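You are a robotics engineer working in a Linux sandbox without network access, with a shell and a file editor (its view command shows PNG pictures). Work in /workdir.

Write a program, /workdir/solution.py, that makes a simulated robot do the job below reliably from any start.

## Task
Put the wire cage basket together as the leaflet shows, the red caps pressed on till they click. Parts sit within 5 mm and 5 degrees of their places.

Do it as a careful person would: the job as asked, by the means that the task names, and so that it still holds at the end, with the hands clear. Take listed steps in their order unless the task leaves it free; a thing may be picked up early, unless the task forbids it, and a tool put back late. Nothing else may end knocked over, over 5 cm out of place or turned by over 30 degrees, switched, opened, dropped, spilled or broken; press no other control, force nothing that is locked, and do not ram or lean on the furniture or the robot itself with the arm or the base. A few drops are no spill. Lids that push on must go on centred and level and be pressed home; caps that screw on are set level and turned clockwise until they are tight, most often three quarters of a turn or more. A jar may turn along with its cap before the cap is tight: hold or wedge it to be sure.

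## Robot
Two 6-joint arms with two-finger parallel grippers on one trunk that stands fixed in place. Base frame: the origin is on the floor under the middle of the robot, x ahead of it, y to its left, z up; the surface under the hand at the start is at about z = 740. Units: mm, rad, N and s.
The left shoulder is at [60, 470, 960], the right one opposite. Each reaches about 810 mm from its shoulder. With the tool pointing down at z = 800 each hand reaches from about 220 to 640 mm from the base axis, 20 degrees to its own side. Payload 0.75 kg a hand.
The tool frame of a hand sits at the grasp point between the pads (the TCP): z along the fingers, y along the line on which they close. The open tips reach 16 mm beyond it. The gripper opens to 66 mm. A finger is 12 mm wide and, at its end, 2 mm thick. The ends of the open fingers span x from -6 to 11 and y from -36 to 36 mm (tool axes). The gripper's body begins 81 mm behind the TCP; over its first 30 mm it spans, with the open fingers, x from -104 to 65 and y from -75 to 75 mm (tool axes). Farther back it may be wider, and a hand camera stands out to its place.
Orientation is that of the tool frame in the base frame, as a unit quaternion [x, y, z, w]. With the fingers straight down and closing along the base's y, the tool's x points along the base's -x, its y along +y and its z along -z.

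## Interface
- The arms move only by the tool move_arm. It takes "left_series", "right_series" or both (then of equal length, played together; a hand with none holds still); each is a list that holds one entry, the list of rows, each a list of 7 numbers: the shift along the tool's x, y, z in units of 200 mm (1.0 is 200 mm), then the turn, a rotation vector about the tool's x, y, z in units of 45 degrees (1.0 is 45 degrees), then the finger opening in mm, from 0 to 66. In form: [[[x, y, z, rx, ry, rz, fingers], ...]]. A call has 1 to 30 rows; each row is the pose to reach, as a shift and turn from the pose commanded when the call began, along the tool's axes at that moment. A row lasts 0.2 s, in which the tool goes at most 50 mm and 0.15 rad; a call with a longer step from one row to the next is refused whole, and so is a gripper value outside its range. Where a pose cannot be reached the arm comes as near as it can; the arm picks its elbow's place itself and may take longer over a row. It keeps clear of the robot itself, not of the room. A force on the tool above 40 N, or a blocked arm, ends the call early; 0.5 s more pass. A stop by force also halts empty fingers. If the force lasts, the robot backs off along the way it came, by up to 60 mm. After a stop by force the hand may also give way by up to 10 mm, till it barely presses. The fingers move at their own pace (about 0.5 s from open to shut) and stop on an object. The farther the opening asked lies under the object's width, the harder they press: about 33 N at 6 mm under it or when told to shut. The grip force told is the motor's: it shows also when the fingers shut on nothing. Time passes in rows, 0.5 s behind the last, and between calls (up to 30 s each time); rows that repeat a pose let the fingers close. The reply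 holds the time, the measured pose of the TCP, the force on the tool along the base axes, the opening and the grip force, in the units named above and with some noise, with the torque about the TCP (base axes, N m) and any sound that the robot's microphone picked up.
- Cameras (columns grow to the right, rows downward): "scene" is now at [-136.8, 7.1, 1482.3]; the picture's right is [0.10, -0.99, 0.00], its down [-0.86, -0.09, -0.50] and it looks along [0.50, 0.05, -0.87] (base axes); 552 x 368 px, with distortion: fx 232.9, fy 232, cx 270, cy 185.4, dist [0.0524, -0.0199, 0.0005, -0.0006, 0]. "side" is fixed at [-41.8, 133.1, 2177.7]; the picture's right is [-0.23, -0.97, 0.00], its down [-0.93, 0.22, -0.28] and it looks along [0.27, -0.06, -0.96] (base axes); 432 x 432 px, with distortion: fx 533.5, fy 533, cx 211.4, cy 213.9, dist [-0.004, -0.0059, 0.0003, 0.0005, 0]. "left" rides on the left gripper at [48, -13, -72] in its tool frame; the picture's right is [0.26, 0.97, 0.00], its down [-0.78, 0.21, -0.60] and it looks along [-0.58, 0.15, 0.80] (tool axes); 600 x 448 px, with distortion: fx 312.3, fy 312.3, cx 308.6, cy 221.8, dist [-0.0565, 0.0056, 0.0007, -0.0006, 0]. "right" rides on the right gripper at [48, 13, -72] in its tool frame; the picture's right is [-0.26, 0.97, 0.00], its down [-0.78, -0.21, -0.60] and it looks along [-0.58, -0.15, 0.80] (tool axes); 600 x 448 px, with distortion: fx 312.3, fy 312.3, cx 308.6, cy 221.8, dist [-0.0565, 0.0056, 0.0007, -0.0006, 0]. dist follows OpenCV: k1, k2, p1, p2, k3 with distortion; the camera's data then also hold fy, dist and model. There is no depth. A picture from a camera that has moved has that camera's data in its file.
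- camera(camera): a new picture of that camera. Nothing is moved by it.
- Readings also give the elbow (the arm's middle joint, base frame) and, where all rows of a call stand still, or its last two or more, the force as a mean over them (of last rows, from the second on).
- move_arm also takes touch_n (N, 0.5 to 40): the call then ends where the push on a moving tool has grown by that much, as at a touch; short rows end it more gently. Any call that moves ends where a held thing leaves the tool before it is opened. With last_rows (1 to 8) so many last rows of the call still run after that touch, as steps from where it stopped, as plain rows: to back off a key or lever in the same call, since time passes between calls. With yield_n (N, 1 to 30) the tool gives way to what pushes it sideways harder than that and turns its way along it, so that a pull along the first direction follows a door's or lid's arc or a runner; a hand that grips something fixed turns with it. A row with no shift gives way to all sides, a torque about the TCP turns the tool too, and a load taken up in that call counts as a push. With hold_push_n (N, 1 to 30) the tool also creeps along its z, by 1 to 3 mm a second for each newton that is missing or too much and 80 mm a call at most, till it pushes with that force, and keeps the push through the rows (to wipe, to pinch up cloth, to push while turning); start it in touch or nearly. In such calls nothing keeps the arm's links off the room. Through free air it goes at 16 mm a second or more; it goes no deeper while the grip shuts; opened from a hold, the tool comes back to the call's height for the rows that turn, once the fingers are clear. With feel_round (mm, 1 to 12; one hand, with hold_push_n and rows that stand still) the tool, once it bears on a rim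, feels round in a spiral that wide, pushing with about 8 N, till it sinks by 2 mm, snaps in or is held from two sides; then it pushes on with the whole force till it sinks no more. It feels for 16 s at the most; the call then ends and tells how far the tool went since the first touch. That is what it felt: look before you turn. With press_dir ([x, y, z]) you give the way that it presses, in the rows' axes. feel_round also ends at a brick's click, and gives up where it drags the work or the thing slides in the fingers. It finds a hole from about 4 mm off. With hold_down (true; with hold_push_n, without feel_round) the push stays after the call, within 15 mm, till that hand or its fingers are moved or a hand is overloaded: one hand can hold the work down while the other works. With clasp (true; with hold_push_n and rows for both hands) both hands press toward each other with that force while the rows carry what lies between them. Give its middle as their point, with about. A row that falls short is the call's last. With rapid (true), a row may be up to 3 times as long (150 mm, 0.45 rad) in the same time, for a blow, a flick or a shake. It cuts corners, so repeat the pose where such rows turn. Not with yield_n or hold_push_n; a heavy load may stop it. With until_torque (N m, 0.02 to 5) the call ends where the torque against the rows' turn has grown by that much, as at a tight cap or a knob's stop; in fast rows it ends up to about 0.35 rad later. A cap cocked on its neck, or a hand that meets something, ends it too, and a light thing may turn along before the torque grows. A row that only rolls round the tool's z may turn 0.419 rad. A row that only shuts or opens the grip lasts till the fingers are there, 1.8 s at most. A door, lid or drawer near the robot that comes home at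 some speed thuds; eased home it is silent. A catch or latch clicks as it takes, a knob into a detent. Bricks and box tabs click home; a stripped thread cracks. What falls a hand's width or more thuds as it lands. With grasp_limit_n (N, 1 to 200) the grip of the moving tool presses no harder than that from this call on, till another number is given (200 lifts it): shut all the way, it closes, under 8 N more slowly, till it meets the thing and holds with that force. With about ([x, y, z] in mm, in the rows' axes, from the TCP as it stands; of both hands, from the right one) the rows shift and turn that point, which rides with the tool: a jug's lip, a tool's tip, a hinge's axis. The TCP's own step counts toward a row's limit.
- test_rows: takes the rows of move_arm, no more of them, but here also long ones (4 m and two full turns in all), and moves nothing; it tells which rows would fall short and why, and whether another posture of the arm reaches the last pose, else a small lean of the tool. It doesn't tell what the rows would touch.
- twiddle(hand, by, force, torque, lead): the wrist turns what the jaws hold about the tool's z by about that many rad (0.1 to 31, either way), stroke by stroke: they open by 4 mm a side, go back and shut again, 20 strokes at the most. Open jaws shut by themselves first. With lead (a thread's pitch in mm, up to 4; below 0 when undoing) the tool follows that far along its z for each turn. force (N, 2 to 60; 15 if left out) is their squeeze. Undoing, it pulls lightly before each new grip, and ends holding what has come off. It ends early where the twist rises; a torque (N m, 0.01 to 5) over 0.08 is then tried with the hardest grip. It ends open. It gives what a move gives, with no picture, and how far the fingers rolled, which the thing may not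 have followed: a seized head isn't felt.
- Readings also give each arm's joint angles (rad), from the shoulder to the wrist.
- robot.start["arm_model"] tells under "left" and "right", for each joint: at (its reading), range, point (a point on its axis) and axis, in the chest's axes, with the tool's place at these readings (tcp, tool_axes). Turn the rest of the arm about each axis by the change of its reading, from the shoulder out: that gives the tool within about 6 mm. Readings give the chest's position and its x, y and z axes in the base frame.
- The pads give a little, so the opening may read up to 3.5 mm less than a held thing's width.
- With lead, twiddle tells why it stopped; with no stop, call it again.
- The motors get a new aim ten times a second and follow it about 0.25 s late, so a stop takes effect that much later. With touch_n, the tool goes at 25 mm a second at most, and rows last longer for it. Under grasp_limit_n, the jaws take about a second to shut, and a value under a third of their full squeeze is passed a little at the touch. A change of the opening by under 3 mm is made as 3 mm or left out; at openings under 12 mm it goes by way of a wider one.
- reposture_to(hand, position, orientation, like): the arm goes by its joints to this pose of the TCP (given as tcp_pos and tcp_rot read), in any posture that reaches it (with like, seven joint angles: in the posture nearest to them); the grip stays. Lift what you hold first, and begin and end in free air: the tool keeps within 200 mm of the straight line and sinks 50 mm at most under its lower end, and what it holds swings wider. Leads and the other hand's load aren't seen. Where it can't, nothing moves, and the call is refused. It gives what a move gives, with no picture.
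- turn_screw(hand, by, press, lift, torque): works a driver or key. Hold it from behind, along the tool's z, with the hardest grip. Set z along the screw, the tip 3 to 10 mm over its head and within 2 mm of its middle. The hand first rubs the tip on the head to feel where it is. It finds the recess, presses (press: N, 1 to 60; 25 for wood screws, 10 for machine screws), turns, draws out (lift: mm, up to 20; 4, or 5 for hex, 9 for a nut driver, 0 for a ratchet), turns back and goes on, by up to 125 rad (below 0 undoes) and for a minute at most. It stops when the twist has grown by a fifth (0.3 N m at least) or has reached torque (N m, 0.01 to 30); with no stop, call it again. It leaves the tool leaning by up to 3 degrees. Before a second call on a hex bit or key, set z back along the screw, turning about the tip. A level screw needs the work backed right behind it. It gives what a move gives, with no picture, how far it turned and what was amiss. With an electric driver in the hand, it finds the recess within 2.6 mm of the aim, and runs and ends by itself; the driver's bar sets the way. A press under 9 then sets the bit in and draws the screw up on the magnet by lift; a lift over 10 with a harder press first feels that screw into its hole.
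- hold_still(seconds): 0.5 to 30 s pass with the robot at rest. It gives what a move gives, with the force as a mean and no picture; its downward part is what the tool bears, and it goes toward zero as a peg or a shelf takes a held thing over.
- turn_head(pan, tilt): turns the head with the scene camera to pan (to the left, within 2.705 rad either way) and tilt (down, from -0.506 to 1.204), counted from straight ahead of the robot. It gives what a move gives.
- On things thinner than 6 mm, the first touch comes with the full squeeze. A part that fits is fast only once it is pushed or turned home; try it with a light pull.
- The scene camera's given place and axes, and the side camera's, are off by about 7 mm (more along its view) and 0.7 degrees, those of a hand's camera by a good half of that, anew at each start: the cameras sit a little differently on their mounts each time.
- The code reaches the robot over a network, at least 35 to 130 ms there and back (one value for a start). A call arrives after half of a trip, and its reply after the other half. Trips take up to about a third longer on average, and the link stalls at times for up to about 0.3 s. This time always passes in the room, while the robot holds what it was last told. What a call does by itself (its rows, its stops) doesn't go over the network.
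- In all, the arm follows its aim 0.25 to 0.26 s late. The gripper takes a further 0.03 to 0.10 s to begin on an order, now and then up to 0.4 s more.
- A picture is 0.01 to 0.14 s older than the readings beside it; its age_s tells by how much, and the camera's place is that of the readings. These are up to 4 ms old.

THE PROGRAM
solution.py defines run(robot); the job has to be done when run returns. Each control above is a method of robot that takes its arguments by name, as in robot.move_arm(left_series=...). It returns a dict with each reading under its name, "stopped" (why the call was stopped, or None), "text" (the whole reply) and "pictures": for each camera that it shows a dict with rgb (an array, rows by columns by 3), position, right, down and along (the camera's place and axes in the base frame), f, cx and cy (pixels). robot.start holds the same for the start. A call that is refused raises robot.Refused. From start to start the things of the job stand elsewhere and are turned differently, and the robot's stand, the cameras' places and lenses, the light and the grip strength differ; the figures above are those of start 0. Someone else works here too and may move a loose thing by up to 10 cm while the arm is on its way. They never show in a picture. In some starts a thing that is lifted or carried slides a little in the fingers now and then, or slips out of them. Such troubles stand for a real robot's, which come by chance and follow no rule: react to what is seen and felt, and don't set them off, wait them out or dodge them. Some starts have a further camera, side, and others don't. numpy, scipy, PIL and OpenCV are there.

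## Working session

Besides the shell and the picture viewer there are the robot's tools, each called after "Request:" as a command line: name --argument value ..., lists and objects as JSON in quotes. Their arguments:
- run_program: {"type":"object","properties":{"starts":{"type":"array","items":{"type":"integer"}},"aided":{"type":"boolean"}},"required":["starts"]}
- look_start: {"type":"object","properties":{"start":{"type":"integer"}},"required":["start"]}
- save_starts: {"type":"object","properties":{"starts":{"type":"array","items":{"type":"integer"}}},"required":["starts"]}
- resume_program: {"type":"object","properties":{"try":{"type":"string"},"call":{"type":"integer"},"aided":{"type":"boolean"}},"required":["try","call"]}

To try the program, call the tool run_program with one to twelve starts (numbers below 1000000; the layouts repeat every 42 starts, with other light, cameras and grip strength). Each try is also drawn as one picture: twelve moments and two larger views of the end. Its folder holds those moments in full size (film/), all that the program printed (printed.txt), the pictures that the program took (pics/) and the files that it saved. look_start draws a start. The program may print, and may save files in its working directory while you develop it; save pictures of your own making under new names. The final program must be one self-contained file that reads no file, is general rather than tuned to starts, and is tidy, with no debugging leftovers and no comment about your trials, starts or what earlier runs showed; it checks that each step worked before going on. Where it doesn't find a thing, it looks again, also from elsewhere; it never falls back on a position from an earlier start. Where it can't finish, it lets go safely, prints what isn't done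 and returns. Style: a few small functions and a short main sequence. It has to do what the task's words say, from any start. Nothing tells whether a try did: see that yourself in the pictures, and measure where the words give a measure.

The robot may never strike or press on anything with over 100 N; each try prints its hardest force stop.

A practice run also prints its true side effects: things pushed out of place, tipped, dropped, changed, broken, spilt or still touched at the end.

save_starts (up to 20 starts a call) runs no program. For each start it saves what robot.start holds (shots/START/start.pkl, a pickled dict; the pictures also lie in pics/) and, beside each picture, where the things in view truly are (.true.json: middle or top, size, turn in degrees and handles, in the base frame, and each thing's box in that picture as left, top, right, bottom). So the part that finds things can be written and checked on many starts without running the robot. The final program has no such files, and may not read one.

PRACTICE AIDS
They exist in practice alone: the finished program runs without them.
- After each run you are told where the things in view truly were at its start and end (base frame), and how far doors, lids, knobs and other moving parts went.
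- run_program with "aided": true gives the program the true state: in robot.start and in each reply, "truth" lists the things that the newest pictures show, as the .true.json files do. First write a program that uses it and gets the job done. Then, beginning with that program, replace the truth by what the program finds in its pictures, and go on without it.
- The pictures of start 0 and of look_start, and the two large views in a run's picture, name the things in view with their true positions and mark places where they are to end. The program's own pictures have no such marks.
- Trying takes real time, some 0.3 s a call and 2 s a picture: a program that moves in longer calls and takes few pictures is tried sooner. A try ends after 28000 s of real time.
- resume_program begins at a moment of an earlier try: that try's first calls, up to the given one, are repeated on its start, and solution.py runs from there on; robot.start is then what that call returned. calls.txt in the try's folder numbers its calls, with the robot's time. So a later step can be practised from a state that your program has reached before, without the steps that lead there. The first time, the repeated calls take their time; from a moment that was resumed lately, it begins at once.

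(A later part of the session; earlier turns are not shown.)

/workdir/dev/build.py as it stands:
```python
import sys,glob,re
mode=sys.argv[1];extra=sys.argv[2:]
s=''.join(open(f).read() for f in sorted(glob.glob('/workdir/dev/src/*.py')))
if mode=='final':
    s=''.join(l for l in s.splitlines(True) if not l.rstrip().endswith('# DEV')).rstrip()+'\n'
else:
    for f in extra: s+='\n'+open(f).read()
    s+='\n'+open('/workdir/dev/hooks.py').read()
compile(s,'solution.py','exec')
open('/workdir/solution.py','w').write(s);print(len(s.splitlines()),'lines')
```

```bash
cd /workdir/dev; cat src/80_skills.py src/90_main.py
```

```text
# ---------------------------------------------------------------- handling the parts

HOVER = 24.0


class Seat:
    """A part's place on a base, which it enters from a depth above."""

    def __init__(self, kind, base, local, depth):
        self.kind, self.base, self.local, self.depth = kind, base, local, depth

    @property
    def pose(self):
        return self.base.pose @ self.local

    def offset(self, part):
        """The shift and turn of a part from the seat."""
        steps = [to_step(inverse(self.pose) @ part.pose @ twin) for twin in self.kind.twins]
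        return min(steps, key=lambda step: np.linalg.norm(step[3:])) * [1, 1, 1, 1, 1, self.kind is not CAP]

    def aside(self, part):
        """How far a part's feet are from being right over their places."""
        feet = self.kind.feet
        return np.linalg.norm((apply(from_step(self.offset(part)), feet) - feet)[:, :2], axis=1).max()


def sight(room, picture, *things):
    """Makes sure of some things by a picture, allowing that they may have been pushed along the table."""
    for frame in room.things:
        if not frame.parent and any(thing.rides_on(frame) for thing in things):
            room.choose(picture, frame, [(np.eye(4), scale * doubt_of((1, 1, 0), (0, 0, 0.6))) for scale in (0.3, 7)])
    fits = room.study(*picture)
    for thing in things:
        if is_misfit(*fits[thing]):
            room.lost = thing.parent and thing
            raise Trouble(f'the {thing.kind.name} is not where it should be')


def slips(arm):
    """Guesses at how a load has slid and swung between the pads: not at all, a little, back again, or downward."""
    def in_grip(motion):
        part = Boxes([(pads.on_parent @ motion @ arm.load.on_parent, arm.load.kind.bulk)])
        return part.clearance(apply(PAD, [(0, 0, 0), (0, 0, 9)])) < 3

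    pads, still = arm.pads, np.eye(4)
    down, slight = -unit(pads.pose[2, :3] * [1, 0, 1]), doubt_of((2, 0.1, 2), (5, 4, 1))
    slides = [shift(*down * mm) @ turn('y', angle * DEG) for mm in (3, 22) for angle in range(-28, 29, 14)]
    guesses = [(still, doubt_of(0, 0)), (still, slight), (inverse(pads.on_parent) @ PAD, slight)]
    return guesses + [(slide, doubt_of((5, 0.1, 5), (1.5, 5, 1))) for slide in slides if in_grip(slide)]


def watch(room, arm, *others):
    """Has the other hand's camera make sure how a load sits in the fingers, and where some other things are."""
    part, grasp = arm.load, arm.grasp
    check_hold(arm)
    picture = room.picture(room.other(arm))
    room.choose(picture, arm.pads, slips(arm))
    sight(room, picture, part, *others)
    if np.any(abs(to_step(inverse(grasp @ PAD) @ arm.grasp @ PAD)) > doubt_of(12, 15)):
        room.lost = part if part.kind in PANELS else None
        raise Trouble(f'the {part.kind.name} has slid in the fingers')


def inspect(room, arm, against, drop=0.0):
    """Brings the other hand's camera to where it best sees a load against some frame, and looks."""
    part = arm.load
    arm.pads.loosen(doubt_of((2, 0.1, 2), (0.7, 1.5, 0.4)))
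    motion = relative_motion(part, against, apply(part.pose, part.kind.feet))
    turn_to(room, room.other(arm), part.pose[:3, 3], motion[[0, 1, 3, 4]], drop)
    watch(room, arm, *{against} & {*room.things})


def settle(arm, goal, point, mm=1.0):
    """Nudges the tool till a point that rides with it is in place."""
    for _ in range(6):
        place = apply(arm.pose, point)
        if np.all(abs(miss(arm.pose, goal, place)) < doubt_of((mm, mm, 2), (1.4 * arm.lean, 1.4 * arm.lean, 0.5))):
            break
        arm.nudge(goal, place)


def hover(arm, pose, height, mm):
    """Nudges a load till its foot is a height over a pose."""
    settle(arm, pose @ shift(z=height) @ arm.grasp, inverse(arm.grasp)[:3, 3], mm)


def check_hold(arm):
    if not arm.holds:
        raise Trouble(f'the {arm.load.kind.name} has slipped out of the {arm.side} hand')


def carry(room, arm, pose):
    travel(room, arm, arm.joints_to(pose @ arm.grasp))
    check_hold(arm)


def close_on(room, arm, part, grasp):
    """Brings the fingers round a part, looking on the way, and shuts them."""
    planned = part.pose @ grasp
    travel(room, arm, arm.joints_to(planned @ shift(z=-STAND_OFF)), OPEN)
    for back in (30, 0):
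        sight(room, room.picture(arm), part)
        if np.any(abs(to_step(inverse(planned) @ part.pose @ grasp)) > doubt_of(12, 8)):
            raise Trouble(f'the {part.kind.name} has moved')
        arm.glide(part.pose @ grasp @ shift(z=-back), opening_for(part.kind, grasp))
    settle(arm, part.pose @ grasp, PAD[:3, 3])
    arm.span = part.kind.width_at(grasp)
    if arm.span == PLATE:   # so thin an edge is caught only with the fingertips right down
        arm.glide(part.pose @ grasp @ shift(z=6))
    arm.grip(0)
    note('gripped', arm.width, true_of(part))  # DEV
    if not arm.holds:
        let_go(arm)
        raise Trouble(f'the {arm.side} hand missed the {part.kind.name}')


def take_hold(room, arm, part, grasp):
    close_on(room, arm, part, grasp)
    held = inverse(arm.pose) @ part.pose
    arm.pads.put(arm, PAD, doubt_of((1, 0.5, 1), (1.5, 2, 1.5)))
    part.put(arm.pads, inverse(PAD) @ shift(y=-(held @ grasp @ PAD)[1, 3]) @ held, doubt_of(0.1, 0.05))
    arm.load = part


def let_go(arm):
    """Opens the fingers and draws them back."""
    arm.load = None
    arm.grip(arm.span + 20)
    arm.glide(arm.pose @ shift(z=-STAND_OFF))


def pick_up(room, parts, puts):
    """Takes one of some parts and draws it straight up till it is free."""
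    part, (arm, grasp, *_) = plan_pick(room, parts, puts)
    obstacles, points = room.obstacles([part]), apply(part.pose, part.kind.points)
    lift = next(z for z in itertools.count(50, 10) if obstacles.clearance(points + [0, 0, z]) > 6)
    take_hold(room, arm, part, grasp)
    rest = arm.pose
    for z in () if part.kind is CAP else (8, 18, 28):
        arm.nudge(shift(z=z) @ rest, part.pose[:3, 3])
        if not arm.holds:
            arm.grip(OPEN)   # it has slid to the fingertips, or out: it sinks back into its holder
            check_hold(arm)
    arm.glide(shift(z=lift) @ rest)
    check_hold(arm)
    room.look(arm)


def bring_low(room, arm):
    """Brings a load down to the lowest free place over the table, where it can be let go."""
    obstacles, here, kind = room.obstacles([arm.load]), arm.pose, arm.load.kind
    riding = np.r_[hand_points(arm.span + 20), apply(inverse(arm.grasp), kind.points)]
    for z, x, y in itertools.product(range(0, 300, 4), range(80, 400, 60), range(0, 400, 60)):
        tool = make_pose(here[:3, :3], (room.front + x, y * np.sign(arm.shoulder[1]), TABLE + z))
        q = arm.joints_to(tool)
        if strain(q) < 4 and obstacles.clearance(arm.points(q, riding)) > 2:
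            return travel(room, arm, q)


def draw_nearer(room, deck):
    """Slides the deck some 3 cm toward the robot by one of its clips."""
    holds = by_cost(rate_grasps(room, DECK, deck.pose, 0, room.obstacles([deck])))
    if not holds:
        raise Trouble('the deck is out of reach')
    arm, grasp, *_ = holds[0]
    close_on(room, arm, deck, grasp)
    rest = arm.pose
    for pull in range(15, 61, 5):
        if rest[0, 3] - arm.pose[0, 3] < 28:
            arm.glide(shift(-pull) @ rest)
            note('  pull', arm.pose[:3, 3] - rest[:3, 3], true_of(deck))  # DEV
    arm.glide(arm.pose)
    deck.move(shift(*(arm.pose - rest)[:3, 3] @ deck.pose[:3, :2]), doubt_of((5, 5, 0), (0, 0, 4)))
    let_go(arm)
    park(room, arm)
    sight(room, room.picture(), deck)


def lower(arm, seat, twin, height, step):
    """Lowers the load in short steps to a height over its seat. Tells whether it got there."""
    part, stalls = arm.load, 0
    while stalls < 3:
        before = seat.offset(part)[2]
        if before < height + 2:
            return True
        arm.nudge(seat.pose @ twin @ shift(z=max(height, before - step)) @ arm.grasp, part.pose[:3, 3])
        note('  lower', seat.offset(part) / doubt_of(1, 1), (arm.q - arm.aim) * 1000)  # DEV
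        stalls = (stalls + 1) * (before - seat.offset(part)[2] < 1.5)
        if seat.aside(part) > 9:
            raise Trouble(f'the {part.kind.name} is pushed aside')
    return False


def pass_on(room, giver, puts):
    """Passes a load from hand to hand."""
    part, taker, given = giver.load, room.other(giver), Hold(giver, giver.grasp, giver.q, 0)
    plan = plan_handover(room, part, given, puts, HAND_GAP - 2) or plan_handover(room, part, given, puts, HAND_GAP - 7)
    if not plan:
        raise Trouble(f'the hands cannot pass the {part.kind.name} on')
    grasp, meeting = plan
    note('plan handover', taker.side, describe(grasp), meeting[:3, 3], meeting[2, :3])  # DEV
    carry(room, giver, meeting)
    inspect(room, giver, taker)
    take_hold(room, taker, part, grasp)
    let_go(giver)


def line_up(room, arm, seat, twin):
    """Brings a load to just over its seat, watched by the other hand's camera."""
    carry(room, arm, seat.pose @ twin @ shift(z=seat.depth + HOVER))
    inspect(room, arm, seat.base, seat.depth + HOVER)
    room.look(arm)
    for height in (14, 5, 5, 5):
        if strain(arm.joints_to(seat.pose @ twin @ shift(z=seat.depth) @ arm.grasp)) == np.inf:
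            raise Trouble(f'the {seat.kind.name} has turned too far in the fingers')
        hover(arm, seat.pose @ twin, seat.depth + height, height / 6)
        watch(room, arm)
        note('hover', seat.offset(arm.load) / doubt_of(1, 1), true_of(arm.load))  # DEV
        if height == 5 and seat.aside(arm.load) < 2:
            break


def lead_in(room, arm, seat, twin):
    """Lowers a load into its seat stage by stage, wiggling it where it sticks."""
    part, heights = arm.load, {max(seat.depth - way, 0) for way in (9, 22, seat.depth)}
    for height, step in zip(sorted(heights, reverse=True), (5, 7, 15)):
        if not lower(arm, seat, twin, height, step):
            note('wiggle', seat.offset(part) / doubt_of(1, 1), true_of(part))  # DEV
            arm.bias = 0.0
            hover(arm, seat.pose @ twin, seat.offset(part)[2] + 2.5, 0.7)
            arm.press(arm.q, 5, part.pose[:3, 3], sway=4)
            lower(arm, seat, twin, height, step)
        arm.pads.loosen(doubt_of((0.6, 0.1, 0.6), (0.5, 0.7, 0.3)))
        watch(room, arm)
        note('entered', seat.offset(part) / doubt_of(1, 1), true_of(part))  # DEV
        if seat.aside(part) > 6 or np.any(abs(seat.offset(part)) > doubt_of((6, 6, max(height + 4, seat.depth * 0.6)), 6)):
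            raise Trouble(f'the {part.kind.name} did not go in')


def press_home(room, arm, snaps):
    """Presses a load down: a cap harder and harder till it clicks, any other part lightly."""
    q, point, is_cap = arm.q, arm.load.pose[:3, 3], arm.load.kind is CAP
    for force in (3, 8, 12, 16, 20, 24, 28) if is_cap else (3,):
        if room.snaps == snaps:
            arm.press(q, force, point)
            note('  press', force, true_of(arm.load))  # DEV
    arm.press(arm.q, 0, point)
    if is_cap and room.snaps == snaps:
        raise Trouble('the cap did not click')


def put_in(room, arm, seat, twin, press):
    """Brings a load into a seat. If it does not go in, it is drawn out again."""
    snaps = room.snaps
    line_up(room, arm, seat, twin)
    try:
        lead_in(room, arm, seat, twin)
        if press:
            press_home(room, arm, snaps)
    except Trouble:
        if seat.kind is CAP and room.snaps > snaps:
            return
        if arm.holds:
            arm.get_in_step()
            arm.glide(shift(z=seat.depth + HOVER + 10 - seat.offset(arm.load)[2]) @ arm.pose, pace=0.2)
        raise


def leave_on(room, arm, seat, twin):
    """Leaves a load lying loose on a seat."""
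    note('plan relay', seat.pose[:3, 3])  # DEV
    put_in(room, arm, seat, twin, press=False)
    arm.load.put(seat.base, seat.local, doubt_of(1, 1))
    let_go(arm)


def insert(room, arm, seat, twin):
    """Puts a load in its seat, lets go, and looks whether it sits right."""
    part, other = arm.load, room.other(arm)
    put_in(room, arm, seat, twin, press=True)
    heights = np.arange(0, max(seat.offset(part)[2], 0) + 3, 6)
    part.put(seat.base, seat.local @ twin, doubt_of(0, 0))
    let_go(arm)
    picture = room.picture(other)
    room.choose(picture, part, [(shift(z=z), doubt_of((0.6, 0.6, 2), 2 if z else 0.7)) for z in heights])
    room.study(*picture)
    note('placed', seat.offset(part) / doubt_of(1, 1), true_of(part))  # DEV
    if np.any(abs(seat.offset(part)) > doubt_of(4, 4)):
        raise Trouble(f'the {part.kind.name} is not home')
    room.seated[seat] = part


# ---------------------------------------------------------------- the job

STEPS_A_PART = 20


def regroup(room):
    """Notes what the hands still hold, and takes the empty ones out of the way."""
    for arm in room.arms:
        if arm.load and not arm.holds:
            arm.get_in_step()
            note('DROP', arm.load.kind.name, arm.load.pose[:3, 3], true_of(arm.load))  # DEV
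            part, deck = arm.load, room.all(DECK)[0]
            if arm.opening < 1 < arm.width:
                bring_low(room, arm)
            fallen = shift(z=TABLE - apply(part.pose, part.kind.points)[:, 2].min()) @ part.pose
            part.put(deck, inverse(deck.pose) @ fallen, doubt_of(0, 0))
            room.lost = part
            let_go(arm)
    for arm in sorted(room.arms, key=lambda arm: room.belief.random.normal(-arm.width, 15)):
        if not arm.load:
            park(room, arm)
        arm.get_in_step()


def loose_parts(room, kind, setbacks):
    """The parts of a kind that are still to be placed; one that is out of its holder comes first."""
    parts = [part for part in room.all(kind) if part not in room.seated.values()]
    if kind is CAP:
        room.things = [thing for thing in room.things if thing.parent or thing not in parts]
        return [cap for cap in parts if cap.parent] or [find(room, CAP, setbacks % 4) for _ in range(4 - len(room.all(CAP)))]
    return [part for part in parts if part.parent.kind is DECK] or parts


def relays(room, seat, puts, obstacles):
    """For a cap, the bare posts on which one hand can leave it for the other to bring it to its seat."""
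    bare = set(room.all(POST)) - {cap.parent for cap in room.all(CAP)} - {seat.base} if seat.kind is CAP else []
    return [stop for stop in cap_seats(bare) if rate_grasps(room, CAP, stop.pose, 50, obstacles).keys() & puts]


def advance(room, seat, setbacks):
    """Takes the next step toward filling a seat: fetches a part, gets a better grasp on it, or puts it in."""
    arm = next((arm for arm in room.arms if arm.load), None)
    parts = [arm.load] if arm else loose_parts(room, seat.kind, setbacks)
    obstacles = room.obstacles(parts * (len(parts) == 1))
    puts = rate_grasps(room, seat.kind, seat.pose, seat.depth + 14, obstacles)
    stops = relays(room, seat, puts, obstacles)
    for stop in stops:
        holds = rate_grasps(room, CAP, stop.pose, 30, obstacles)
        puts = {key: hold._replace(cost=hold.cost + 30) for key, hold in holds.items()} | puts
    if not arm:
        return pick_up(room, parts, puts)
    for stop in [seat] + stops:
        twin = rate_grasp(arm, seat.kind, arm.grasp, stop.pose, seat.depth + 8, obstacles, held=True)[1]
        if twin is not None:
            return (insert if stop is seat else leave_on)(room, arm, stop, twin)
    pass_on(room, arm, puts)


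def fill(room, seat):
    """Gets a part into a seat, taking stock after each step and after any trouble."""
    troubles = []
    for _ in range(STEPS_A_PART):
        try:
            regroup(room)
            if seat in room.seated:
                return
            if troubles:
                find_again(room)
            if room.lost:
                find_lost(room)
            advance(room, seat, len(troubles))
        except room.troubles as trouble:
            note('TROUBLE', trouble)  # DEV
            troubles.append(trouble)
    raise Trouble(troubles[-1] if troubles else f'the hands get no fit grasp on the {seat.kind.name}')


def frame_seats(deck):
    """The seats of posts, divider, short panels and long panels, in the leaflet's order; of each, far ones first."""
    across = turn('z', np.pi / 2)
    steps = ([Seat(POST, deck, shift(sx * SOCKET_X, sy * SOCKET_Y, DECK_TOP - TENON), TENON) for sx, sy in CORNERS],
             [Seat(DIVIDER, deck, shift(z=DECK_TOP) @ across, CLIP_TOP - DECK_TOP)],
             [Seat(SHORT, deck, shift(side * SOCKET_X, 0, DECK_TOP) @ across, POST_TOP - TENON) for side in (-1, 1)],
             [Seat(LONG, deck, shift(0, side * SOCKET_Y, DECK_TOP), POST_TOP - TENON) for side in (-1, 1)])
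    return [seat for step in steps for seat in sorted(step, key=lambda seat: -seat.pose[0, 3])]


def cap_seats(posts):
    return [Seat(CAP, post, shift(z=POST_TOP), STUD_TOP - POST_TOP) for post in sorted(posts, key=lambda post: -post.pose[1, 3])]


def get_ready(room):
    """Finds the things, and brings the deck within reach if a socket is not. Gives the deck."""
    try:
        deck = survey(room)
    except room.troubles as trouble:  # DEV
        note('TROUBLE', trouble)  # DEV
        deck = survey(room)  # DEV
    except room.troubles:
        deck = survey(room)
    if not all(rate_grasps(room, POST, shift(8) @ seat.pose, 36, room.obstacles([deck])) for seat in frame_seats(deck)[:4]):
        draw_nearer(room, deck)
    return deck


def give_up(room, trouble):
    """Says what is not done, puts down what the hands hold and takes them clear."""
    placed = [seat.kind for seat in room.seated]
    wanting = [(count - placed.count(kind), kind.name) for kind, count in ((POST, 4), (DIVIDER, 1), (SHORT, 2), (LONG, 2), (CAP, 4))]
    print(f'Stopped, since {trouble}. Not in place:', ', '.join(f'{count} x {name}' for count, name in wanting if count) or 'nothing')
    for arm in room.arms:
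        try:
            if arm.load:
                bring_low(room, arm)
                let_go(arm)
            park(room, arm)
        except room.troubles as trouble:
            print(f'The {arm.side} hand is not clear: {trouble}.')


def run(robot):
    room = Room(robot)
    try:
        deck = get_ready(room)
        for seat in frame_seats(deck):
            fill(room, seat)
        for seat in cap_seats(room.all(POST)):
            fill(room, seat)
        note('DONE')  # DEV
    except room.troubles as trouble:
        note('TROUBLE GAVE UP', trouble)  # DEV
        give_up(room, trouble)
```

```bash
cd /workdir/dev; python3 build.py dev
```

```text
1956 lines
```

Request:
run_program --starts '[11,38,101,102,105,107,110,112,115,118]' --aided true

```text
start 11: the program ran to its end; ended at 1248 s after 521 calls; force stops 1, the hardest at 42 N; side effects: none; picture: runs/021_start11/film.png
truly, at the start (base frame, mm): basket deck middle [468.0, -23.0, 774.0], turned -90.0 degrees; corner post middle [676.0, -293.0, 825.0], turned -99.0 degrees; corner post middle [665.0, -364.0, 825.0], turned -99.0 degrees; corner post middle [597.0, -280.0, 825.0], turned -99.0 degrees; corner post middle [586.0, -352.0, 825.0], turned -99.0 degrees; long wire panel middle [590.0, 289.0, 813.0], turned -87.0 degrees; long wire panel middle [525.0, 285.0, 813.0], turned -87.0 degrees; short wire panel middle [460.0, 281.0, 813.0], turned -87.0 degrees; short wire panel middle [395.0, 277.0, 813.0], turned -87.0 degrees; low wire divider middle [330.0, 273.0, 800.0], turned -87.0 degrees; post cap middle [326.0, -362.0, 749.0], turned -7.0 degrees; post cap middle [449.0, -228.0, 749.0], turned -161.0 degrees; post cap middle [315.0, -10.0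, 749.0], turned 122.0 degrees; post cap middle [434.0, -380.0, 749.0], turned 18.0 degrees; panel rack middle [459.0, 281.0, 765.0], turned -87.0 degrees; post stand middle [631.0, -322.0, 755.0], turned -99.0 degrees
truly, at the end (base frame, mm): basket deck middle [468.0, -23.0, 774.0], turned -90.0 degrees; corner post middle [380.0, -151.0, 827.0], turned -91.0 degrees; corner post middle [380.0, 105.0, 827.0], turned -90.0 degrees; corner post middle [556.0, -151.0, 827.0], turned -90.0 degrees; corner post middle [556.0, 105.0, 827.0], turned 0.0 degrees; long wire panel middle [587.0, 289.0, 813.0], turned -88.0 degrees; long wire panel middle [522.0, 286.0, 813.0], turned -88.0 degrees; short wire panel middle [457.0, 284.0, 813.0], turned -88.0 degrees; short wire panel middle [392.0, 280.0, 813.0], turned -88.0 degrees; low wire divider middle [441.0, -36.0, 796.0], turned -1.0 degrees; post cap middle [326.0, -362.0, 749.0], turned -7.0 degrees; post cap middle [449.0, -228.0, 749.0], turned -161.0 degrees; post cap middle [315.0, -10.0, 749.0], turned 122.0 degrees; post cap middle [434.0, -380.0, 749.0], turned 18.0 degrees; leaflet middle [741.0, 36.0, 873.0], turned -88.0 degrees; post stand middle [628.0, -323.0, 755.0], turned -98.0 degrees
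truly, parts that move: light switch rocker turns from -7 (shut) to 7 (open) degrees: 7 at the start, 7 to 7 on the way, 7 at the end
Stopped, since out of the left arm's reach. Not in place: 1 x divider, 2 x short panel, 2 x long panel, 4 x cap
The left hand is not clear: out of the left arm's reach.

start 38: the program ran to its end; ended at 1320 s after 650 calls; force stops 0; side effects: none; picture: runs/021_start38/film.png
truly, at the start (base frame, mm): basket deck middle [496.0, -17.0, 774.0], turned -90.0 degrees; corner post middle [590.0, -214.0, 825.0], turned -84.0 degrees; corner post middle [597.0, -286.0, 825.0], turned -84.0 degrees; corner post middle [510.0, -222.0, 825.0], turned -84.0 degrees; corner post middle [517.0, -293.0, 825.0], turned -84.0 degrees; long wire panel middle [565.0, 318.0, 813.0], turned -89.0 degrees; long wire panel middle [500.0, 317.0, 813.0], turned -89.0 degrees; short wire panel middle [434.0, 316.0, 813.0], turned -89.0 degrees; short wire panel middle [369.0, 316.0, 813.0], turned -89.0 degrees; low wire divider middle [304.0, 315.0, 800.0], turned -89.0 degrees; post cap middle [427.0, -381.0, 749.0], turned -36.0 degrees; post cap middle [323.0, -57.0, 749.0], turned -123.0 degrees; post cap middle [408.0, -231.0, 749.0], turned -145.0 degrees; post cap middle [760.0, -290.0, 749.0], turned 33.0 degrees; panel rack middle [434.0, 316.0, 765.0], turned -89.0 degrees; post stand middle [554.0, -254.0, 755.0], turned -84.0 degrees
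truly, at the end (base frame, mm): basket deck middle [496.0, -17.0, 774.0], turned -90.0 degrees; corner post middle [407.0, 110.0, 827.0], turned -89.0 degrees; corner post middle [583.0, 112.0, 827.0], turned -1.0 degrees; corner post middle [410.0, -146.0, 827.0], turned -90.0 degrees; corner post middle [585.0, -144.0, 827.0], turned -180.0 degrees; long wire panel middle [409.0, -18.0, 833.0], turned -89.0 degrees; long wire panel middle [584.0, -17.0, 833.0], turned -89.0 degrees; short wire panel middle [497.0, -145.0, 833.0], turned -180.0 degrees; short wire panel middle [495.0, 111.0, 833.0], turned -180.0 degrees; low wire divider middle [495.0, -19.0, 820.0], turned -180.0 degrees; post cap middle [407.0, 110.0, 906.0], turned -106.0 degrees; post cap middle [583.0, 112.0, 906.0], turned -25.0 degrees; post cap middle [585.0, -144.0, 906.0], turned 104.0 degrees; post cap middle [410.0, -146.0, 906.0], turned 83.0 degrees; light switch rocker middle [835.0, 300.0, 1243.0], turned to 7.0 degrees (shut -7.0, open 7.0)
truly, parts that move: light switch rocker turns from -7 (shut) to 7 (open) degrees: 7 at the start, 7 to 7 on the way, 7 at the end

start 101: the program ran to its end; ended at 16 s after 13 calls; force stops 0; side effects: none; picture: runs/021_start101/film.png
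truly, at the start (base frame, mm): basket deck middle [521.0, 121.0, 774.0], turned -89.0 degrees; corner post middle [688.0, -152.0, 825.0], turned -83.0 degrees; corner post middle [697.0, -224.0, 825.0], turned -83.0 degrees; corner post middle [609.0, -162.0, 825.0], turned -83.0 degrees; corner post middle [618.0, -234.0, 825.0], turned -83.0 degrees; long wire panel middle [645.0, 466.0, 813.0], turned -84.0 degrees; long wire panel middle [581.0, 459.0, 813.0], turned -84.0 degrees; short wire panel middle [516.0, 452.0, 813.0], turned -84.0 degrees; short wire panel middle [452.0, 445.0, 813.0], turned -84.0 degrees; low wire divider middle [387.0, 438.0, 800.0], turned -84.0 degrees; post cap middle [365.0, 146.0, 749.0], turned -28.0 degrees; post cap middle [406.0, -169.0, 749.0], turned 11.0 degrees; post cap middle [366.0, 48.0, 749.0], turned -146.0 degrees; post cap middle [481.0, -174.0, 749.0], turned -38.0 degrees; panel rack middle [515.0, 451.0, 765.0], turned -84.0 degrees; post stand middle [653.0, -193.0, 755.0], turned -83.0 degrees
truly, at the end (base frame, mm): basket deck middle [521.0, 121.0, 774.0], turned -89.0 degrees; corner post middle [688.0, -152.0, 825.0], turned -83.0 degrees; corner post middle [697.0, -224.0, 825.0], turned -83.0 degrees; corner post middle [609.0, -162.0, 825.0], turned -83.0 degrees; corner post middle [618.0, -234.0, 825.0], turned -83.0 degrees; long wire panel middle [645.0, 466.0, 813.0], turned -84.0 degrees; long wire panel middle [581.0, 459.0, 813.0], turned -84.0 degrees; short wire panel middle [516.0, 452.0, 813.0], turned -84.0 degrees; short wire panel middle [452.0, 445.0, 813.0], turned -84.0 degrees; low wire divider middle [387.0, 438.0, 800.0], turned -84.0 degrees; post cap middle [365.0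, 146.0, 749.0], turned -28.0 degrees; post cap middle [406.0, -169.0, 749.0], turned 11.0 degrees; post cap middle [366.0, 48.0, 749.0], turned -146.0 degrees; post cap middle [481.0, -174.0, 749.0], turned -38.0 degrees; light switch rocker middle [886.0, 450.0, 1243.0], turned to 7.0 degrees (shut -7.0, open 7.0)
truly, parts that move: light switch rocker turns from -7 (shut) to 7 (open) degrees: 7 at the start, 7 to 7 on the way, 7 at the end
Stopped, since out of the right arm's reach. Not in place: 4 x post, 1 x divider, 2 x short panel, 2 x long panel, 4 x cap

start 102: the program ran to its end; ended at 1209 s after 594 calls; force stops 0; side effects: none; picture: runs/021_start102/film.png
truly, at the start (base frame, mm): basket deck middle [486.0, 71.0, 774.0], turned -90.0 degrees; corner post middle [641.0, -221.0, 825.0], turned -109.0 degrees; corner post middle [618.0, -289.0, 825.0], turned -109.0 degrees; corner post middle [566.0, -195.0, 825.0], turned -109.0 degrees; corner post middle [542.0, -263.0, 825.0], turned -109.0 degrees; long wire panel middle [599.0, 399.0, 813.0], turned -86.0 degrees; long wire panel middle [534.0, 394.0, 813.0], turned -86.0 degrees; short wire panel middle [470.0, 389.0, 813.0], turned -86.0 degrees; short wire panel middle [405.0, 384.0, 813.0], turned -86.0 degrees; low wire divider middle [340.0, 380.0, 800.0], turned -86.0 degrees; post cap middle [435.0, -134.0, 749.0], turned -103.0 degrees; post cap middle [457.0, -199.0, 749.0], turned 39.0 degrees; post cap middle [351.0, -169.0, 749.0], turned 2.0 degrees; post cap middle [350.0, -261.0, 749.0], turned -10.0 degrees; panel rack middle [469.0, 389.0, 765.0], turned -86.0 degrees
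truly, at the end (base frame, mm): basket deck middle [486.0, 71.0, 774.0], turned -90.0 degrees; corner post middle [399.0, 200.0, 827.0], turned -90.0 degrees; corner post middle [575.0, 199.0, 827.0], turned -1.0 degrees; corner post middle [398.0, -57.0, 827.0], turned -91.0 degrees; corner post middle [574.0, -57.0, 827.0], turned -180.0 degrees; long wire panel middle [399.0, 71.0, 833.0], turned -91.0 degrees; long wire panel middle [574.0, 70.0, 833.0], turned -90.0 degrees; short wire panel middle [485.0, -56.0, 833.0], turned 180.0 degrees; short wire panel middle [487.0, 200.0, 833.0], turned -180.0 degrees; low wire divider middle [485.0, 70.0, 820.0], turned -180.0 degrees; post cap middle [574.0, -57.0, 906.0], turned -121.0 degrees; post cap middle [398.0, -57.0, 906.0], turned 155.0 degrees; post cap middle [399.0, 200.0, 906.0], turned 59.0 degrees; post cap middle [575.0, 199.0, 906.0], turned -178.0 degrees; light switch rocker middle [836.0, 400.0, 1243.0], turned to 7.0 degrees (shut -7.0, open 7.0)
truly, parts that move: light switch rocker turns from -7 (shut) to 7 (open) degrees: 7 at the start, 7 to 7 on the way, 7 at the end

start 105: the program ran to its end; ended at 1188 s after 582 calls; force stops 0; side effects: none; picture: runs/021_start105/film.png
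truly, at the start (base frame, mm): basket deck middle [443.0, 26.0, 774.0], turned 8.0 degrees; corner post middle [580.0, -277.0, 825.0], turned -96.0 degrees; corner post middle [573.0, -348.0, 825.0], turned -96.0 degrees; corner post middle [501.0, -268.0, 825.0], turned -96.0 degrees; corner post middle [493.0, -340.0, 825.0], turned -96.0 degrees; long wire panel middle [573.0, 314.0, 813.0], turned -90.0 degrees; long wire panel middle [508.0, 313.0, 813.0], turned -90.0 degrees; short wire panel middle [443.0, 313.0, 813.0], turned -90.0 degrees; short wire panel middle [378.0, 313.0, 813.0], turned -90.0 degrees; low wire divider middle [312.0, 312.0, 800.0], turned -90.0 degrees; post cap middle [368.0, -192.0, 749.0], turned 24.0 degrees; post cap middle [332.0, -398.0, 749.0], turned -143.0 degrees; post cap middle [498.0, -468.0, 749.0], turned -44.0 degrees; post cap middle [635.0, -449.0, 749.0], turned 129.0 degrees; panel rack middle [442.0, 313.0, 765.0], turned -90.0 degrees; leaflet middle [739.0, -4.0, 873.0], turned -89.0 degrees
truly, at the end (base frame, mm): basket deck middle [443.0, 26.0, 774.0], turned 8.0 degrees; corner post middle [303.0, 95.0, 827.0], turned -82.0 degrees; corner post middle [556.0, 131.0, 827.0], turned 9.0 degrees; corner post middle [329.0, -80.0, 827.0], turned -172.0 degrees; corner post middle [582.0, -43.0, 827.0], turned -172.0 degrees; long wire panel middle [429.0, 113.0, 833.0], turned 8.0 degrees; long wire panel middle [455.0, -61.0, 833.0], turned -171.0 degrees; short wire panel middle [569.0, 45.0, 833.0], turned -82.0 degrees; short wire panel middle [315.0, 7.0, 833.0], turned -82.0 degrees; low wire divider middle [442.0, 25.0, 820.0], turned 99.0 degrees; post cap middle [556.0, 131.0, 906.0], turned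 169.0 degrees; post cap middle [329.0, -80.0, 906.0], turned 163.0 degrees; post cap middle [582.0, -43.0, 906.0], turned -23.0 degrees; post cap middle [303.0, 95.0, 906.0], turned 100.0 degrees; light switch rocker middle [835.0, 300.0, 1243.0], turned to 7.0 degrees (shut -7.0, open 7.0)
truly, parts that move: light switch rocker turns from -7 (shut) to 7 (open) degrees: 7 at the start, 7 to 7 on the way, 7 at the end

start 107: the program ran to its end; ended at 1101 s after 543 calls; force stops 0; side effects: none; picture: runs/021_start107/film.png
truly, at the start (base frame, mm): basket deck middle [481.0, -3.0, 774.0], turned -91.0 degrees; corner post middle [586.0, -227.0, 825.0], turned -101.0 degrees; corner post middle [572.0, -298.0, 825.0], turned -101.0 degrees; corner post middle [507.0, -212.0, 825.0], turned -101.0 degrees; corner post middle [493.0, -283.0, 825.0], turned -101.0 degrees; long wire panel middle [580.0, 357.0, 813.0], turned -82.0 degrees; long wire panel middle [515.0, 347.0, 813.0], turned -82.0 degrees; short wire panel middle [451.0, 338.0, 813.0], turned -82.0 degrees; short wire panel middle [387.0, 329.0, 813.0], turned -82.0 degrees; low wire divider middle [322.0, 320.0, 800.0], turned -82.0 degrees; post cap middle [316.0, 128.0, 749.0], turned 27.0 degrees; post cap middle [325.0, -50.0, 749.0], turned 80.0 degrees; post cap middle [334.0, -339.0, 749.0], turned -83.0 degrees; post cap middle [411.0, -203.0, 749.0], turned 170.0 degrees; panel rack middle [450.0, 338.0, 765.0], turned -82.0 degrees; post stand middle [539.0, -255.0, 755.0], turned -101.0 degrees
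truly, at the end (base frame, mm): basket deck middle [481.0, -3.0, 774.0], turned -91.0 degrees; corner post middle [390.0, -129.0, 827.0], turned -91.0 degrees; corner post middle [572.0, 123.0, 827.0], turned -2.0 degrees; corner post middle [396.0, 127.0, 827.0], turned -92.0 degrees; corner post middle [566.0, -133.0, 827.0], turned 178.0 degrees; long wire panel middle [393.0, -2.0, 833.0], turned -91.0 degrees; long wire panel middle [569.0, -7.0, 833.0], turned -91.0 degrees; short wire panel middle [484.0, 124.0, 833.0], turned 179.0 degrees; short wire panel middle [477.0, -131.0, 833.0], turned 179.0 degrees; low wire divider middle [481.0, -5.0, 820.0], turned 179.0 degrees; post cap middle [396.0, 127.0, 906.0], turned 117.0 degrees; post cap middle [572.0, 123.0, 906.0], turned 29.0 degrees; post cap middle [390.0, -129.0, 906.0], turned -6.0 degrees; post cap middle [566.0, -133.0, 906.0], turned 164.0 degrees; light switch rocker middle [835.0, 350.0, 1243.0], turned to 7.0 degrees (shut -7.0, open 7.0)
truly, parts that move: light switch rocker turns from -7 (shut) to 7 (open) degrees: 7 at the start, 7 to 7 on the way, 7 at the end

start 110: the program ran to its end; ended at 1114 s after 555 calls; force stops 0; side effects: none; picture: runs/021_start110/film.png
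truly, at the start (base frame, mm): basket deck middle [554.0, -16.0, 774.0], turned -87.0 degrees; corner post middle [595.0, -326.0, 825.0], turned -94.0 degrees; corner post middle [590.0, -398.0, 825.0], turned -94.0 degrees; corner post middle [515.0, -320.0, 825.0], turned -94.0 degrees; corner post middle [510.0, -392.0, 825.0], turned -94.0 degrees; long wire panel middle [636.0, 284.0, 813.0], turned -96.0 degrees; long wire panel middle [572.0, 291.0, 813.0], turned -96.0 degrees; short wire panel middle [507.0, 299.0, 813.0], turned -96.0 degrees; short wire panel middle [442.0, 306.0, 813.0], turned -96.0 degrees; low wire divider middle [378.0, 313.0, 800.0], turned -96.0 degrees; post cap middle [373.0, -302.0, 749.0], turned 90.0 degrees; post cap middle [756.0, -358.0, 749.0], turned 151.0 degrees; post cap middle [555.0, -224.0, 749.0], turned 9.0 degrees; post cap middle [382.0, -95.0, 749.0], turned 88.0 degrees; panel rack middle [506.0, 299.0, 765.0], turned -96.0 degrees
truly, at the end (base frame, mm): basket deck middle [554.0, -16.0, 774.0], turned -87.0 degrees; corner post middle [460.0, 107.0, 827.0], turned -88.0 degrees; corner post middle [636.0, 116.0, 827.0], turned 2.0 degrees; corner post middle [472.0, -149.0, 827.0], turned -87.0 degrees; corner post middle [648.0, -140.0, 827.0], turned -177.0 degrees; long wire panel middle [466.0, -22.0, 833.0], turned -87.0 degrees; long wire panel middle [642.0, -11.0, 833.0], turned -87.0 degrees; short wire panel middle [547.0, 112.0, 833.0], turned 3.0 degrees; short wire panel middle [559.0, -144.0, 833.0], turned -177.0 degrees; low wire divider middle [555.0, -17.0, 820.0], turned -177.0 degrees; post cap middle [460.0, 107.0, 906.0], turned -1.0 degrees; post cap middle [472.0, -149.0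, 906.0], turned -157.0 degrees; post cap middle [648.0, -140.0, 906.0], turned -43.0 degrees; post cap middle [636.0, 116.0, 906.0], turned 43.0 degrees
truly, parts that move: light switch rocker turns from -7 (shut) to 7 (open) degrees: 7 at the start, 7 to 7 on the way, 7 at the end

start 112: the program ran to its end; ended at 1095 s after 545 calls; force stops 0; side effects: none; picture: runs/021_start112/film.png
truly, at the start (base frame, mm): basket deck middle [452.0, -105.0, 774.0], turned -90.0 degrees; corner post middle [469.0, -325.0, 825.0], turned -93.0 degrees; corner post middle [465.0, -397.0, 825.0], turned -93.0 degrees; corner post middle [389.0, -321.0, 825.0], turned -93.0 degrees; corner post middle [385.0, -393.0, 825.0], turned -93.0 degrees; long wire panel middle [599.0, 251.0, 813.0], turned -96.0 degrees; long wire panel middle [534.0, 258.0, 813.0], turned -96.0 degrees; short wire panel middle [470.0, 265.0, 813.0], turned -96.0 degrees; short wire panel middle [405.0, 272.0, 813.0], turned -96.0 degrees; low wire divider middle [340.0, 279.0, 800.0], turned -96.0 degrees; post cap middle [292.0, -121.0, 749.0], turned -46.0 degrees; post cap middle [415.0, -470.0, 749.0], turned -180.0 degrees; post cap middle [716.0, -380.0, 749.0], turned -9.0 degrees; post cap middle [317.0, -303.0, 749.0], turned 140.0 degrees; post stand middle [427.0, -359.0, 755.0], turned -93.0 degrees; panel rack middle [469.0, 265.0, 765.0], turned -96.0 degrees
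truly, at the end (base frame, mm): basket deck middle [452.0, -105.0, 774.0], turned -90.0 degrees; corner post middle [363.0, -233.0, 827.0], turned -90.0 degrees; corner post middle [541.0, 23.0, 827.0], turned -91.0 degrees; corner post middle [365.0, 24.0, 827.0], turned 0.0 degrees; corner post middle [539.0, -233.0, 827.0], turned -90.0 degrees; long wire panel middle [364.0, -104.0, 833.0], turned -90.0 degrees; long wire panel middle [540.0, -105.0, 833.0], turned -90.0 degrees; short wire panel middle [453.0, 23.0, 833.0], turned 180.0 degrees; short wire panel middle [451.0, -233.0, 833.0], turned 180.0 degrees; low wire divider middle [452.0, -104.0, 820.0], turned 180.0 degrees; post cap middle [539.0, -233.0, 906.0], turned -90.0 degrees; post cap middle [365.0, 24.0, 906.0], turned 131.0 degrees; post cap middle [541.0, 23.0, 906.0], turned -29.0 degrees; post cap middle [363.0, -233.0, 906.0], turned -96.0 degrees; light switch rocker middle [836.0, 250.0, 1243.0], turned to 7.0 degrees (shut -7.0, open 7.0)
truly, parts that move: light switch rocker turns from -7 (shut) to 7 (open) degrees: 7 at the start, 7 to 7 on the way, 7 at the end

start 115: the program ran to its end; ended at 1240 s after 587 calls; force stops 0; side effects: none; picture: runs/021_start115/film.png
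truly, at the start (base frame, mm): basket deck middle [497.0, 5.0, 774.0], turned -83.0 degrees; corner post middle [513.0, -266.0, 825.0], turned -97.0 degrees; corner post middle [504.0, -337.0, 825.0], turned -97.0 degrees; corner post middle [434.0, -256.0, 825.0], turned -97.0 degrees; corner post middle [425.0, -328.0, 825.0], turned -97.0 degrees; long wire panel middle [578.0, 373.0, 813.0], turned -86.0 degrees; long wire panel middle [513.0, 368.0, 813.0], turned -86.0 degrees; short wire panel middle [449.0, 363.0, 813.0], turned -86.0 degrees; short wire panel middle [384.0, 359.0, 813.0], turned -86.0 degrees; low wire divider middle [319.0, 354.0, 800.0], turned -86.0 degrees; post cap middle [323.0, -203.0, 749.0], turned -108.0 degrees; post cap middle [584.0, -343.0, 749.0], turned 145.0 degrees; post cap middle [354.0, -342.0, 749.0], turned -98.0 degrees; post cap middle [304.0, -18.0, 749.0], turned 126.0 degrees; post stand middle [469.0, -297.0, 755.0], turned -97.0 degrees; panel rack middle [448.0, 363.0, 765.0], turned -86.0 degrees
truly, at the end (base frame, mm): basket deck middle [497.0, 5.0, 774.0], turned -83.0 degrees; corner post middle [394.0, 121.0, 827.0], turned -83.0 degrees; corner post middle [569.0, 142.0, 827.0], turned -84.0 degrees; corner post middle [425.0, -133.0, 827.0], turned -84.0 degrees; corner post middle [599.0, -112.0, 827.0], turned -173.0 degrees; long wire panel middle [410.0, -6.0, 833.0], turned -83.0 degrees; long wire panel middle [585.0, 14.0, 833.0], turned -83.0 degrees; short wire panel middle [511.0, -123.0, 833.0], turned 7.0 degrees; short wire panel middle [482.0, 132.0, 833.0], turned -173.0 degrees; low wire divider middle [498.0, 4.0, 820.0], turned -174.0 degrees; post cap middle [394.0, 121.0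, 906.0], turned -14.0 degrees; post cap middle [599.0, -112.0, 906.0], turned 104.0 degrees; post cap middle [425.0, -133.0, 906.0], turned 26.0 degrees; post cap middle [569.0, 142.0, 906.0], turned 145.0 degrees; light switch rocker middle [836.0, 350.0, 1243.0], turned to 7.0 degrees (shut -7.0, open 7.0)
truly, parts that move: light switch rocker turns from -7 (shut) to 7 (open) degrees: 7 at the start, 7 to 7 on the way, 7 at the end

start 118: the program ran to its end; ended at 1090 s after 539 calls; force stops 0; side effects: none; picture: runs/021_start118/film.png
truly, at the start (base frame, mm): basket deck middle [451.0, 29.0, 774.0], turned -88.0 degrees; corner post middle [532.0, -250.0, 825.0], turned -106.0 degrees; corner post middle [513.0, -320.0, 825.0], turned -106.0 degrees; corner post middle [455.0, -229.0, 825.0], turned -106.0 degrees; corner post middle [436.0, -298.0, 825.0], turned -106.0 degrees; long wire panel middle [525.0, 342.0, 813.0], turned -92.0 degrees; long wire panel middle [460.0, 344.0, 813.0], turned -92.0 degrees; short wire panel middle [395.0, 347.0, 813.0], turned -92.0 degrees; short wire panel middle [330.0, 349.0, 813.0], turned -92.0 degrees; low wire divider middle [265.0, 351.0, 800.0], turned -92.0 degrees; post cap middle [324.0, -372.0, 749.0], turned -95.0 degrees; post cap middle [306.0, -276.0, 749.0], turned -96.0 degrees; post cap middle [362.0, -177.0, 749.0], turned -122.0 degrees; post cap middle [273.0, -163.0, 749.0], turned 104.0 degrees; panel rack middle [394.0, 347.0, 765.0], turned -92.0 degrees; post stand middle [484.0, -274.0, 755.0], turned -106.0 degrees
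truly, at the end (base frame, mm): basket deck middle [451.0, 29.0, 774.0], turned -88.0 degrees; corner post middle [358.0, 154.0, 827.0], turned -88.0 degrees; corner post middle [543.0, -95.0, 827.0], turned -177.0 degrees; corner post middle [534.0, 161.0, 827.0], turned 1.0 degrees; corner post middle [367.0, -102.0, 827.0], turned -88.0 degrees; long wire panel middle [362.0, 25.0, 833.0], turned -88.0 degrees; long wire panel middle [539.0, 32.0, 833.0], turned -88.0 degrees; short wire panel middle [455.0, -99.0, 833.0], turned -178.0 degrees; short wire panel middle [446.0, 158.0, 833.0], turned -178.0 degrees; low wire divider middle [450.0, 30.0, 820.0], turned -178.0 degrees; post cap middle [367.0, -102.0, 906.0], turned 24.0 degrees; post cap middle [358.0, 154.0, 906.0], turned 177.0 degrees; post cap middle [543.0, -95.0, 906.0], turned -130.0 degrees; post cap middle [534.0, 161.0, 906.0], turned 139.0 degrees; light switch rocker middle [786.0, 350.0, 1243.0], turned to 7.0 degrees (shut -7.0, open 7.0)
truly, parts that move: light switch rocker turns from -7 (shut) to 7 (open) degrees: 7 at the start, 7 to 7 on the way, 7 at the end
```

```bash
cd /workdir/dev; python3 s2.py 021 2>&1 | cut -c1-260 | head -60; cat ../runs/021_start101/log.txt | cut -c1-220 | head -40; cat ../runs/021_start101/calls.txt | cut -c1-200
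```

```text
start101 [6 TROUBLE out of the right arm's reach][12 TROUBLE GAVE UP out of the right arm's reach] END 13 16s cpu0
start102  pH. p. p. p. d(208c10di)[208 divider has slid in the fingers][216 hunt [29.8 29.1] [11, 37, 40]][216 FOUND divider [-0. -0.  1.] est-true [ 4.  -4.7 -0.9] yaw 178.0 tilt 2][221 hunt [29.5 28.9] [11, 39, 39, 28, 29]][221 FOUND divider [-0. -0.  1.] es
start105  p. pH. p. p. d. s. s. l. l. cR c~463. c(498c2ca). c. c. DONE END 582 1188s cpu289
start107  pH. p. p. p. d. s. sH. l. l. c. c. c. c. DONE END 543 1101s cpu249
start11  pH. p. p. p. d[196 left arm was stopped: stopped in row 4 (left hand): the held thing left the tool][197 DROP divider [324.9 253.4 779.8] est-true [ -2.5 -12.6  27.3] yaw -87.0 tilt 1]<198 ['stops so far: 1, the hardest at 42 N']><199 ['stops so far: 
start110  p. pH. p. p. d. sH. s. lH. l. c. c. c. c. DONE END 555 1114s cpu224
start112  p. p. p. p. d. s. sH. lH. l. c. c. c. c. DONE END 545 1095s cpu259
start115  p. pH. p. p(154c1po). d. sH. s. l. l. c~448. c[467 cap is not where it should be] c[476 cap is not where it should be] c. c. c. DONE END 587 1240s cpu279
start118  p. pH. p. p. d. sH. s. l. l. c. c. c. c. DONE END 539 1090s cpu258
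start38  p. pH[83 right arm was stopped: stopped in row 17 (right hand): the held thing left the t][84 DROP post [418.9 -66.5 885.6] est-true [  5.1   4.8 113.1] yaw -57.0 tilt 1][97 hunt [20.  18.6] [6, 23, 28, 22]][97 FOUND post [0. 0. 1.] est-true [ 4.6 -8.
[4 4s]   look left m1 fi0:124/90
[6 6s]   look left m0 fi0:142/85
[6 6s] TROUBLE out of the right arm's reach
[10 10s]   look left m0 fi0:124/90
[12 11s]   look left m0 fi0:143/85
[12 11s] TROUBLE GAVE UP out of the right arm's reach
[13 16s] END wall 19.67 cpu 0.32
1 1.1 s move_arm
2 3.1 s reposture_to
3 4.4 s move_arm
4 4.5 s camera
5 5.8 s move_arm
6 6.0 s camera
7 7.4 s move_arm
8 8.3 s reposture_to
9 9.5 s move_arm
10 9.7 s camera
11 11.0 s move_arm
12 11.1 s camera
13 16.1 s move_arm
```

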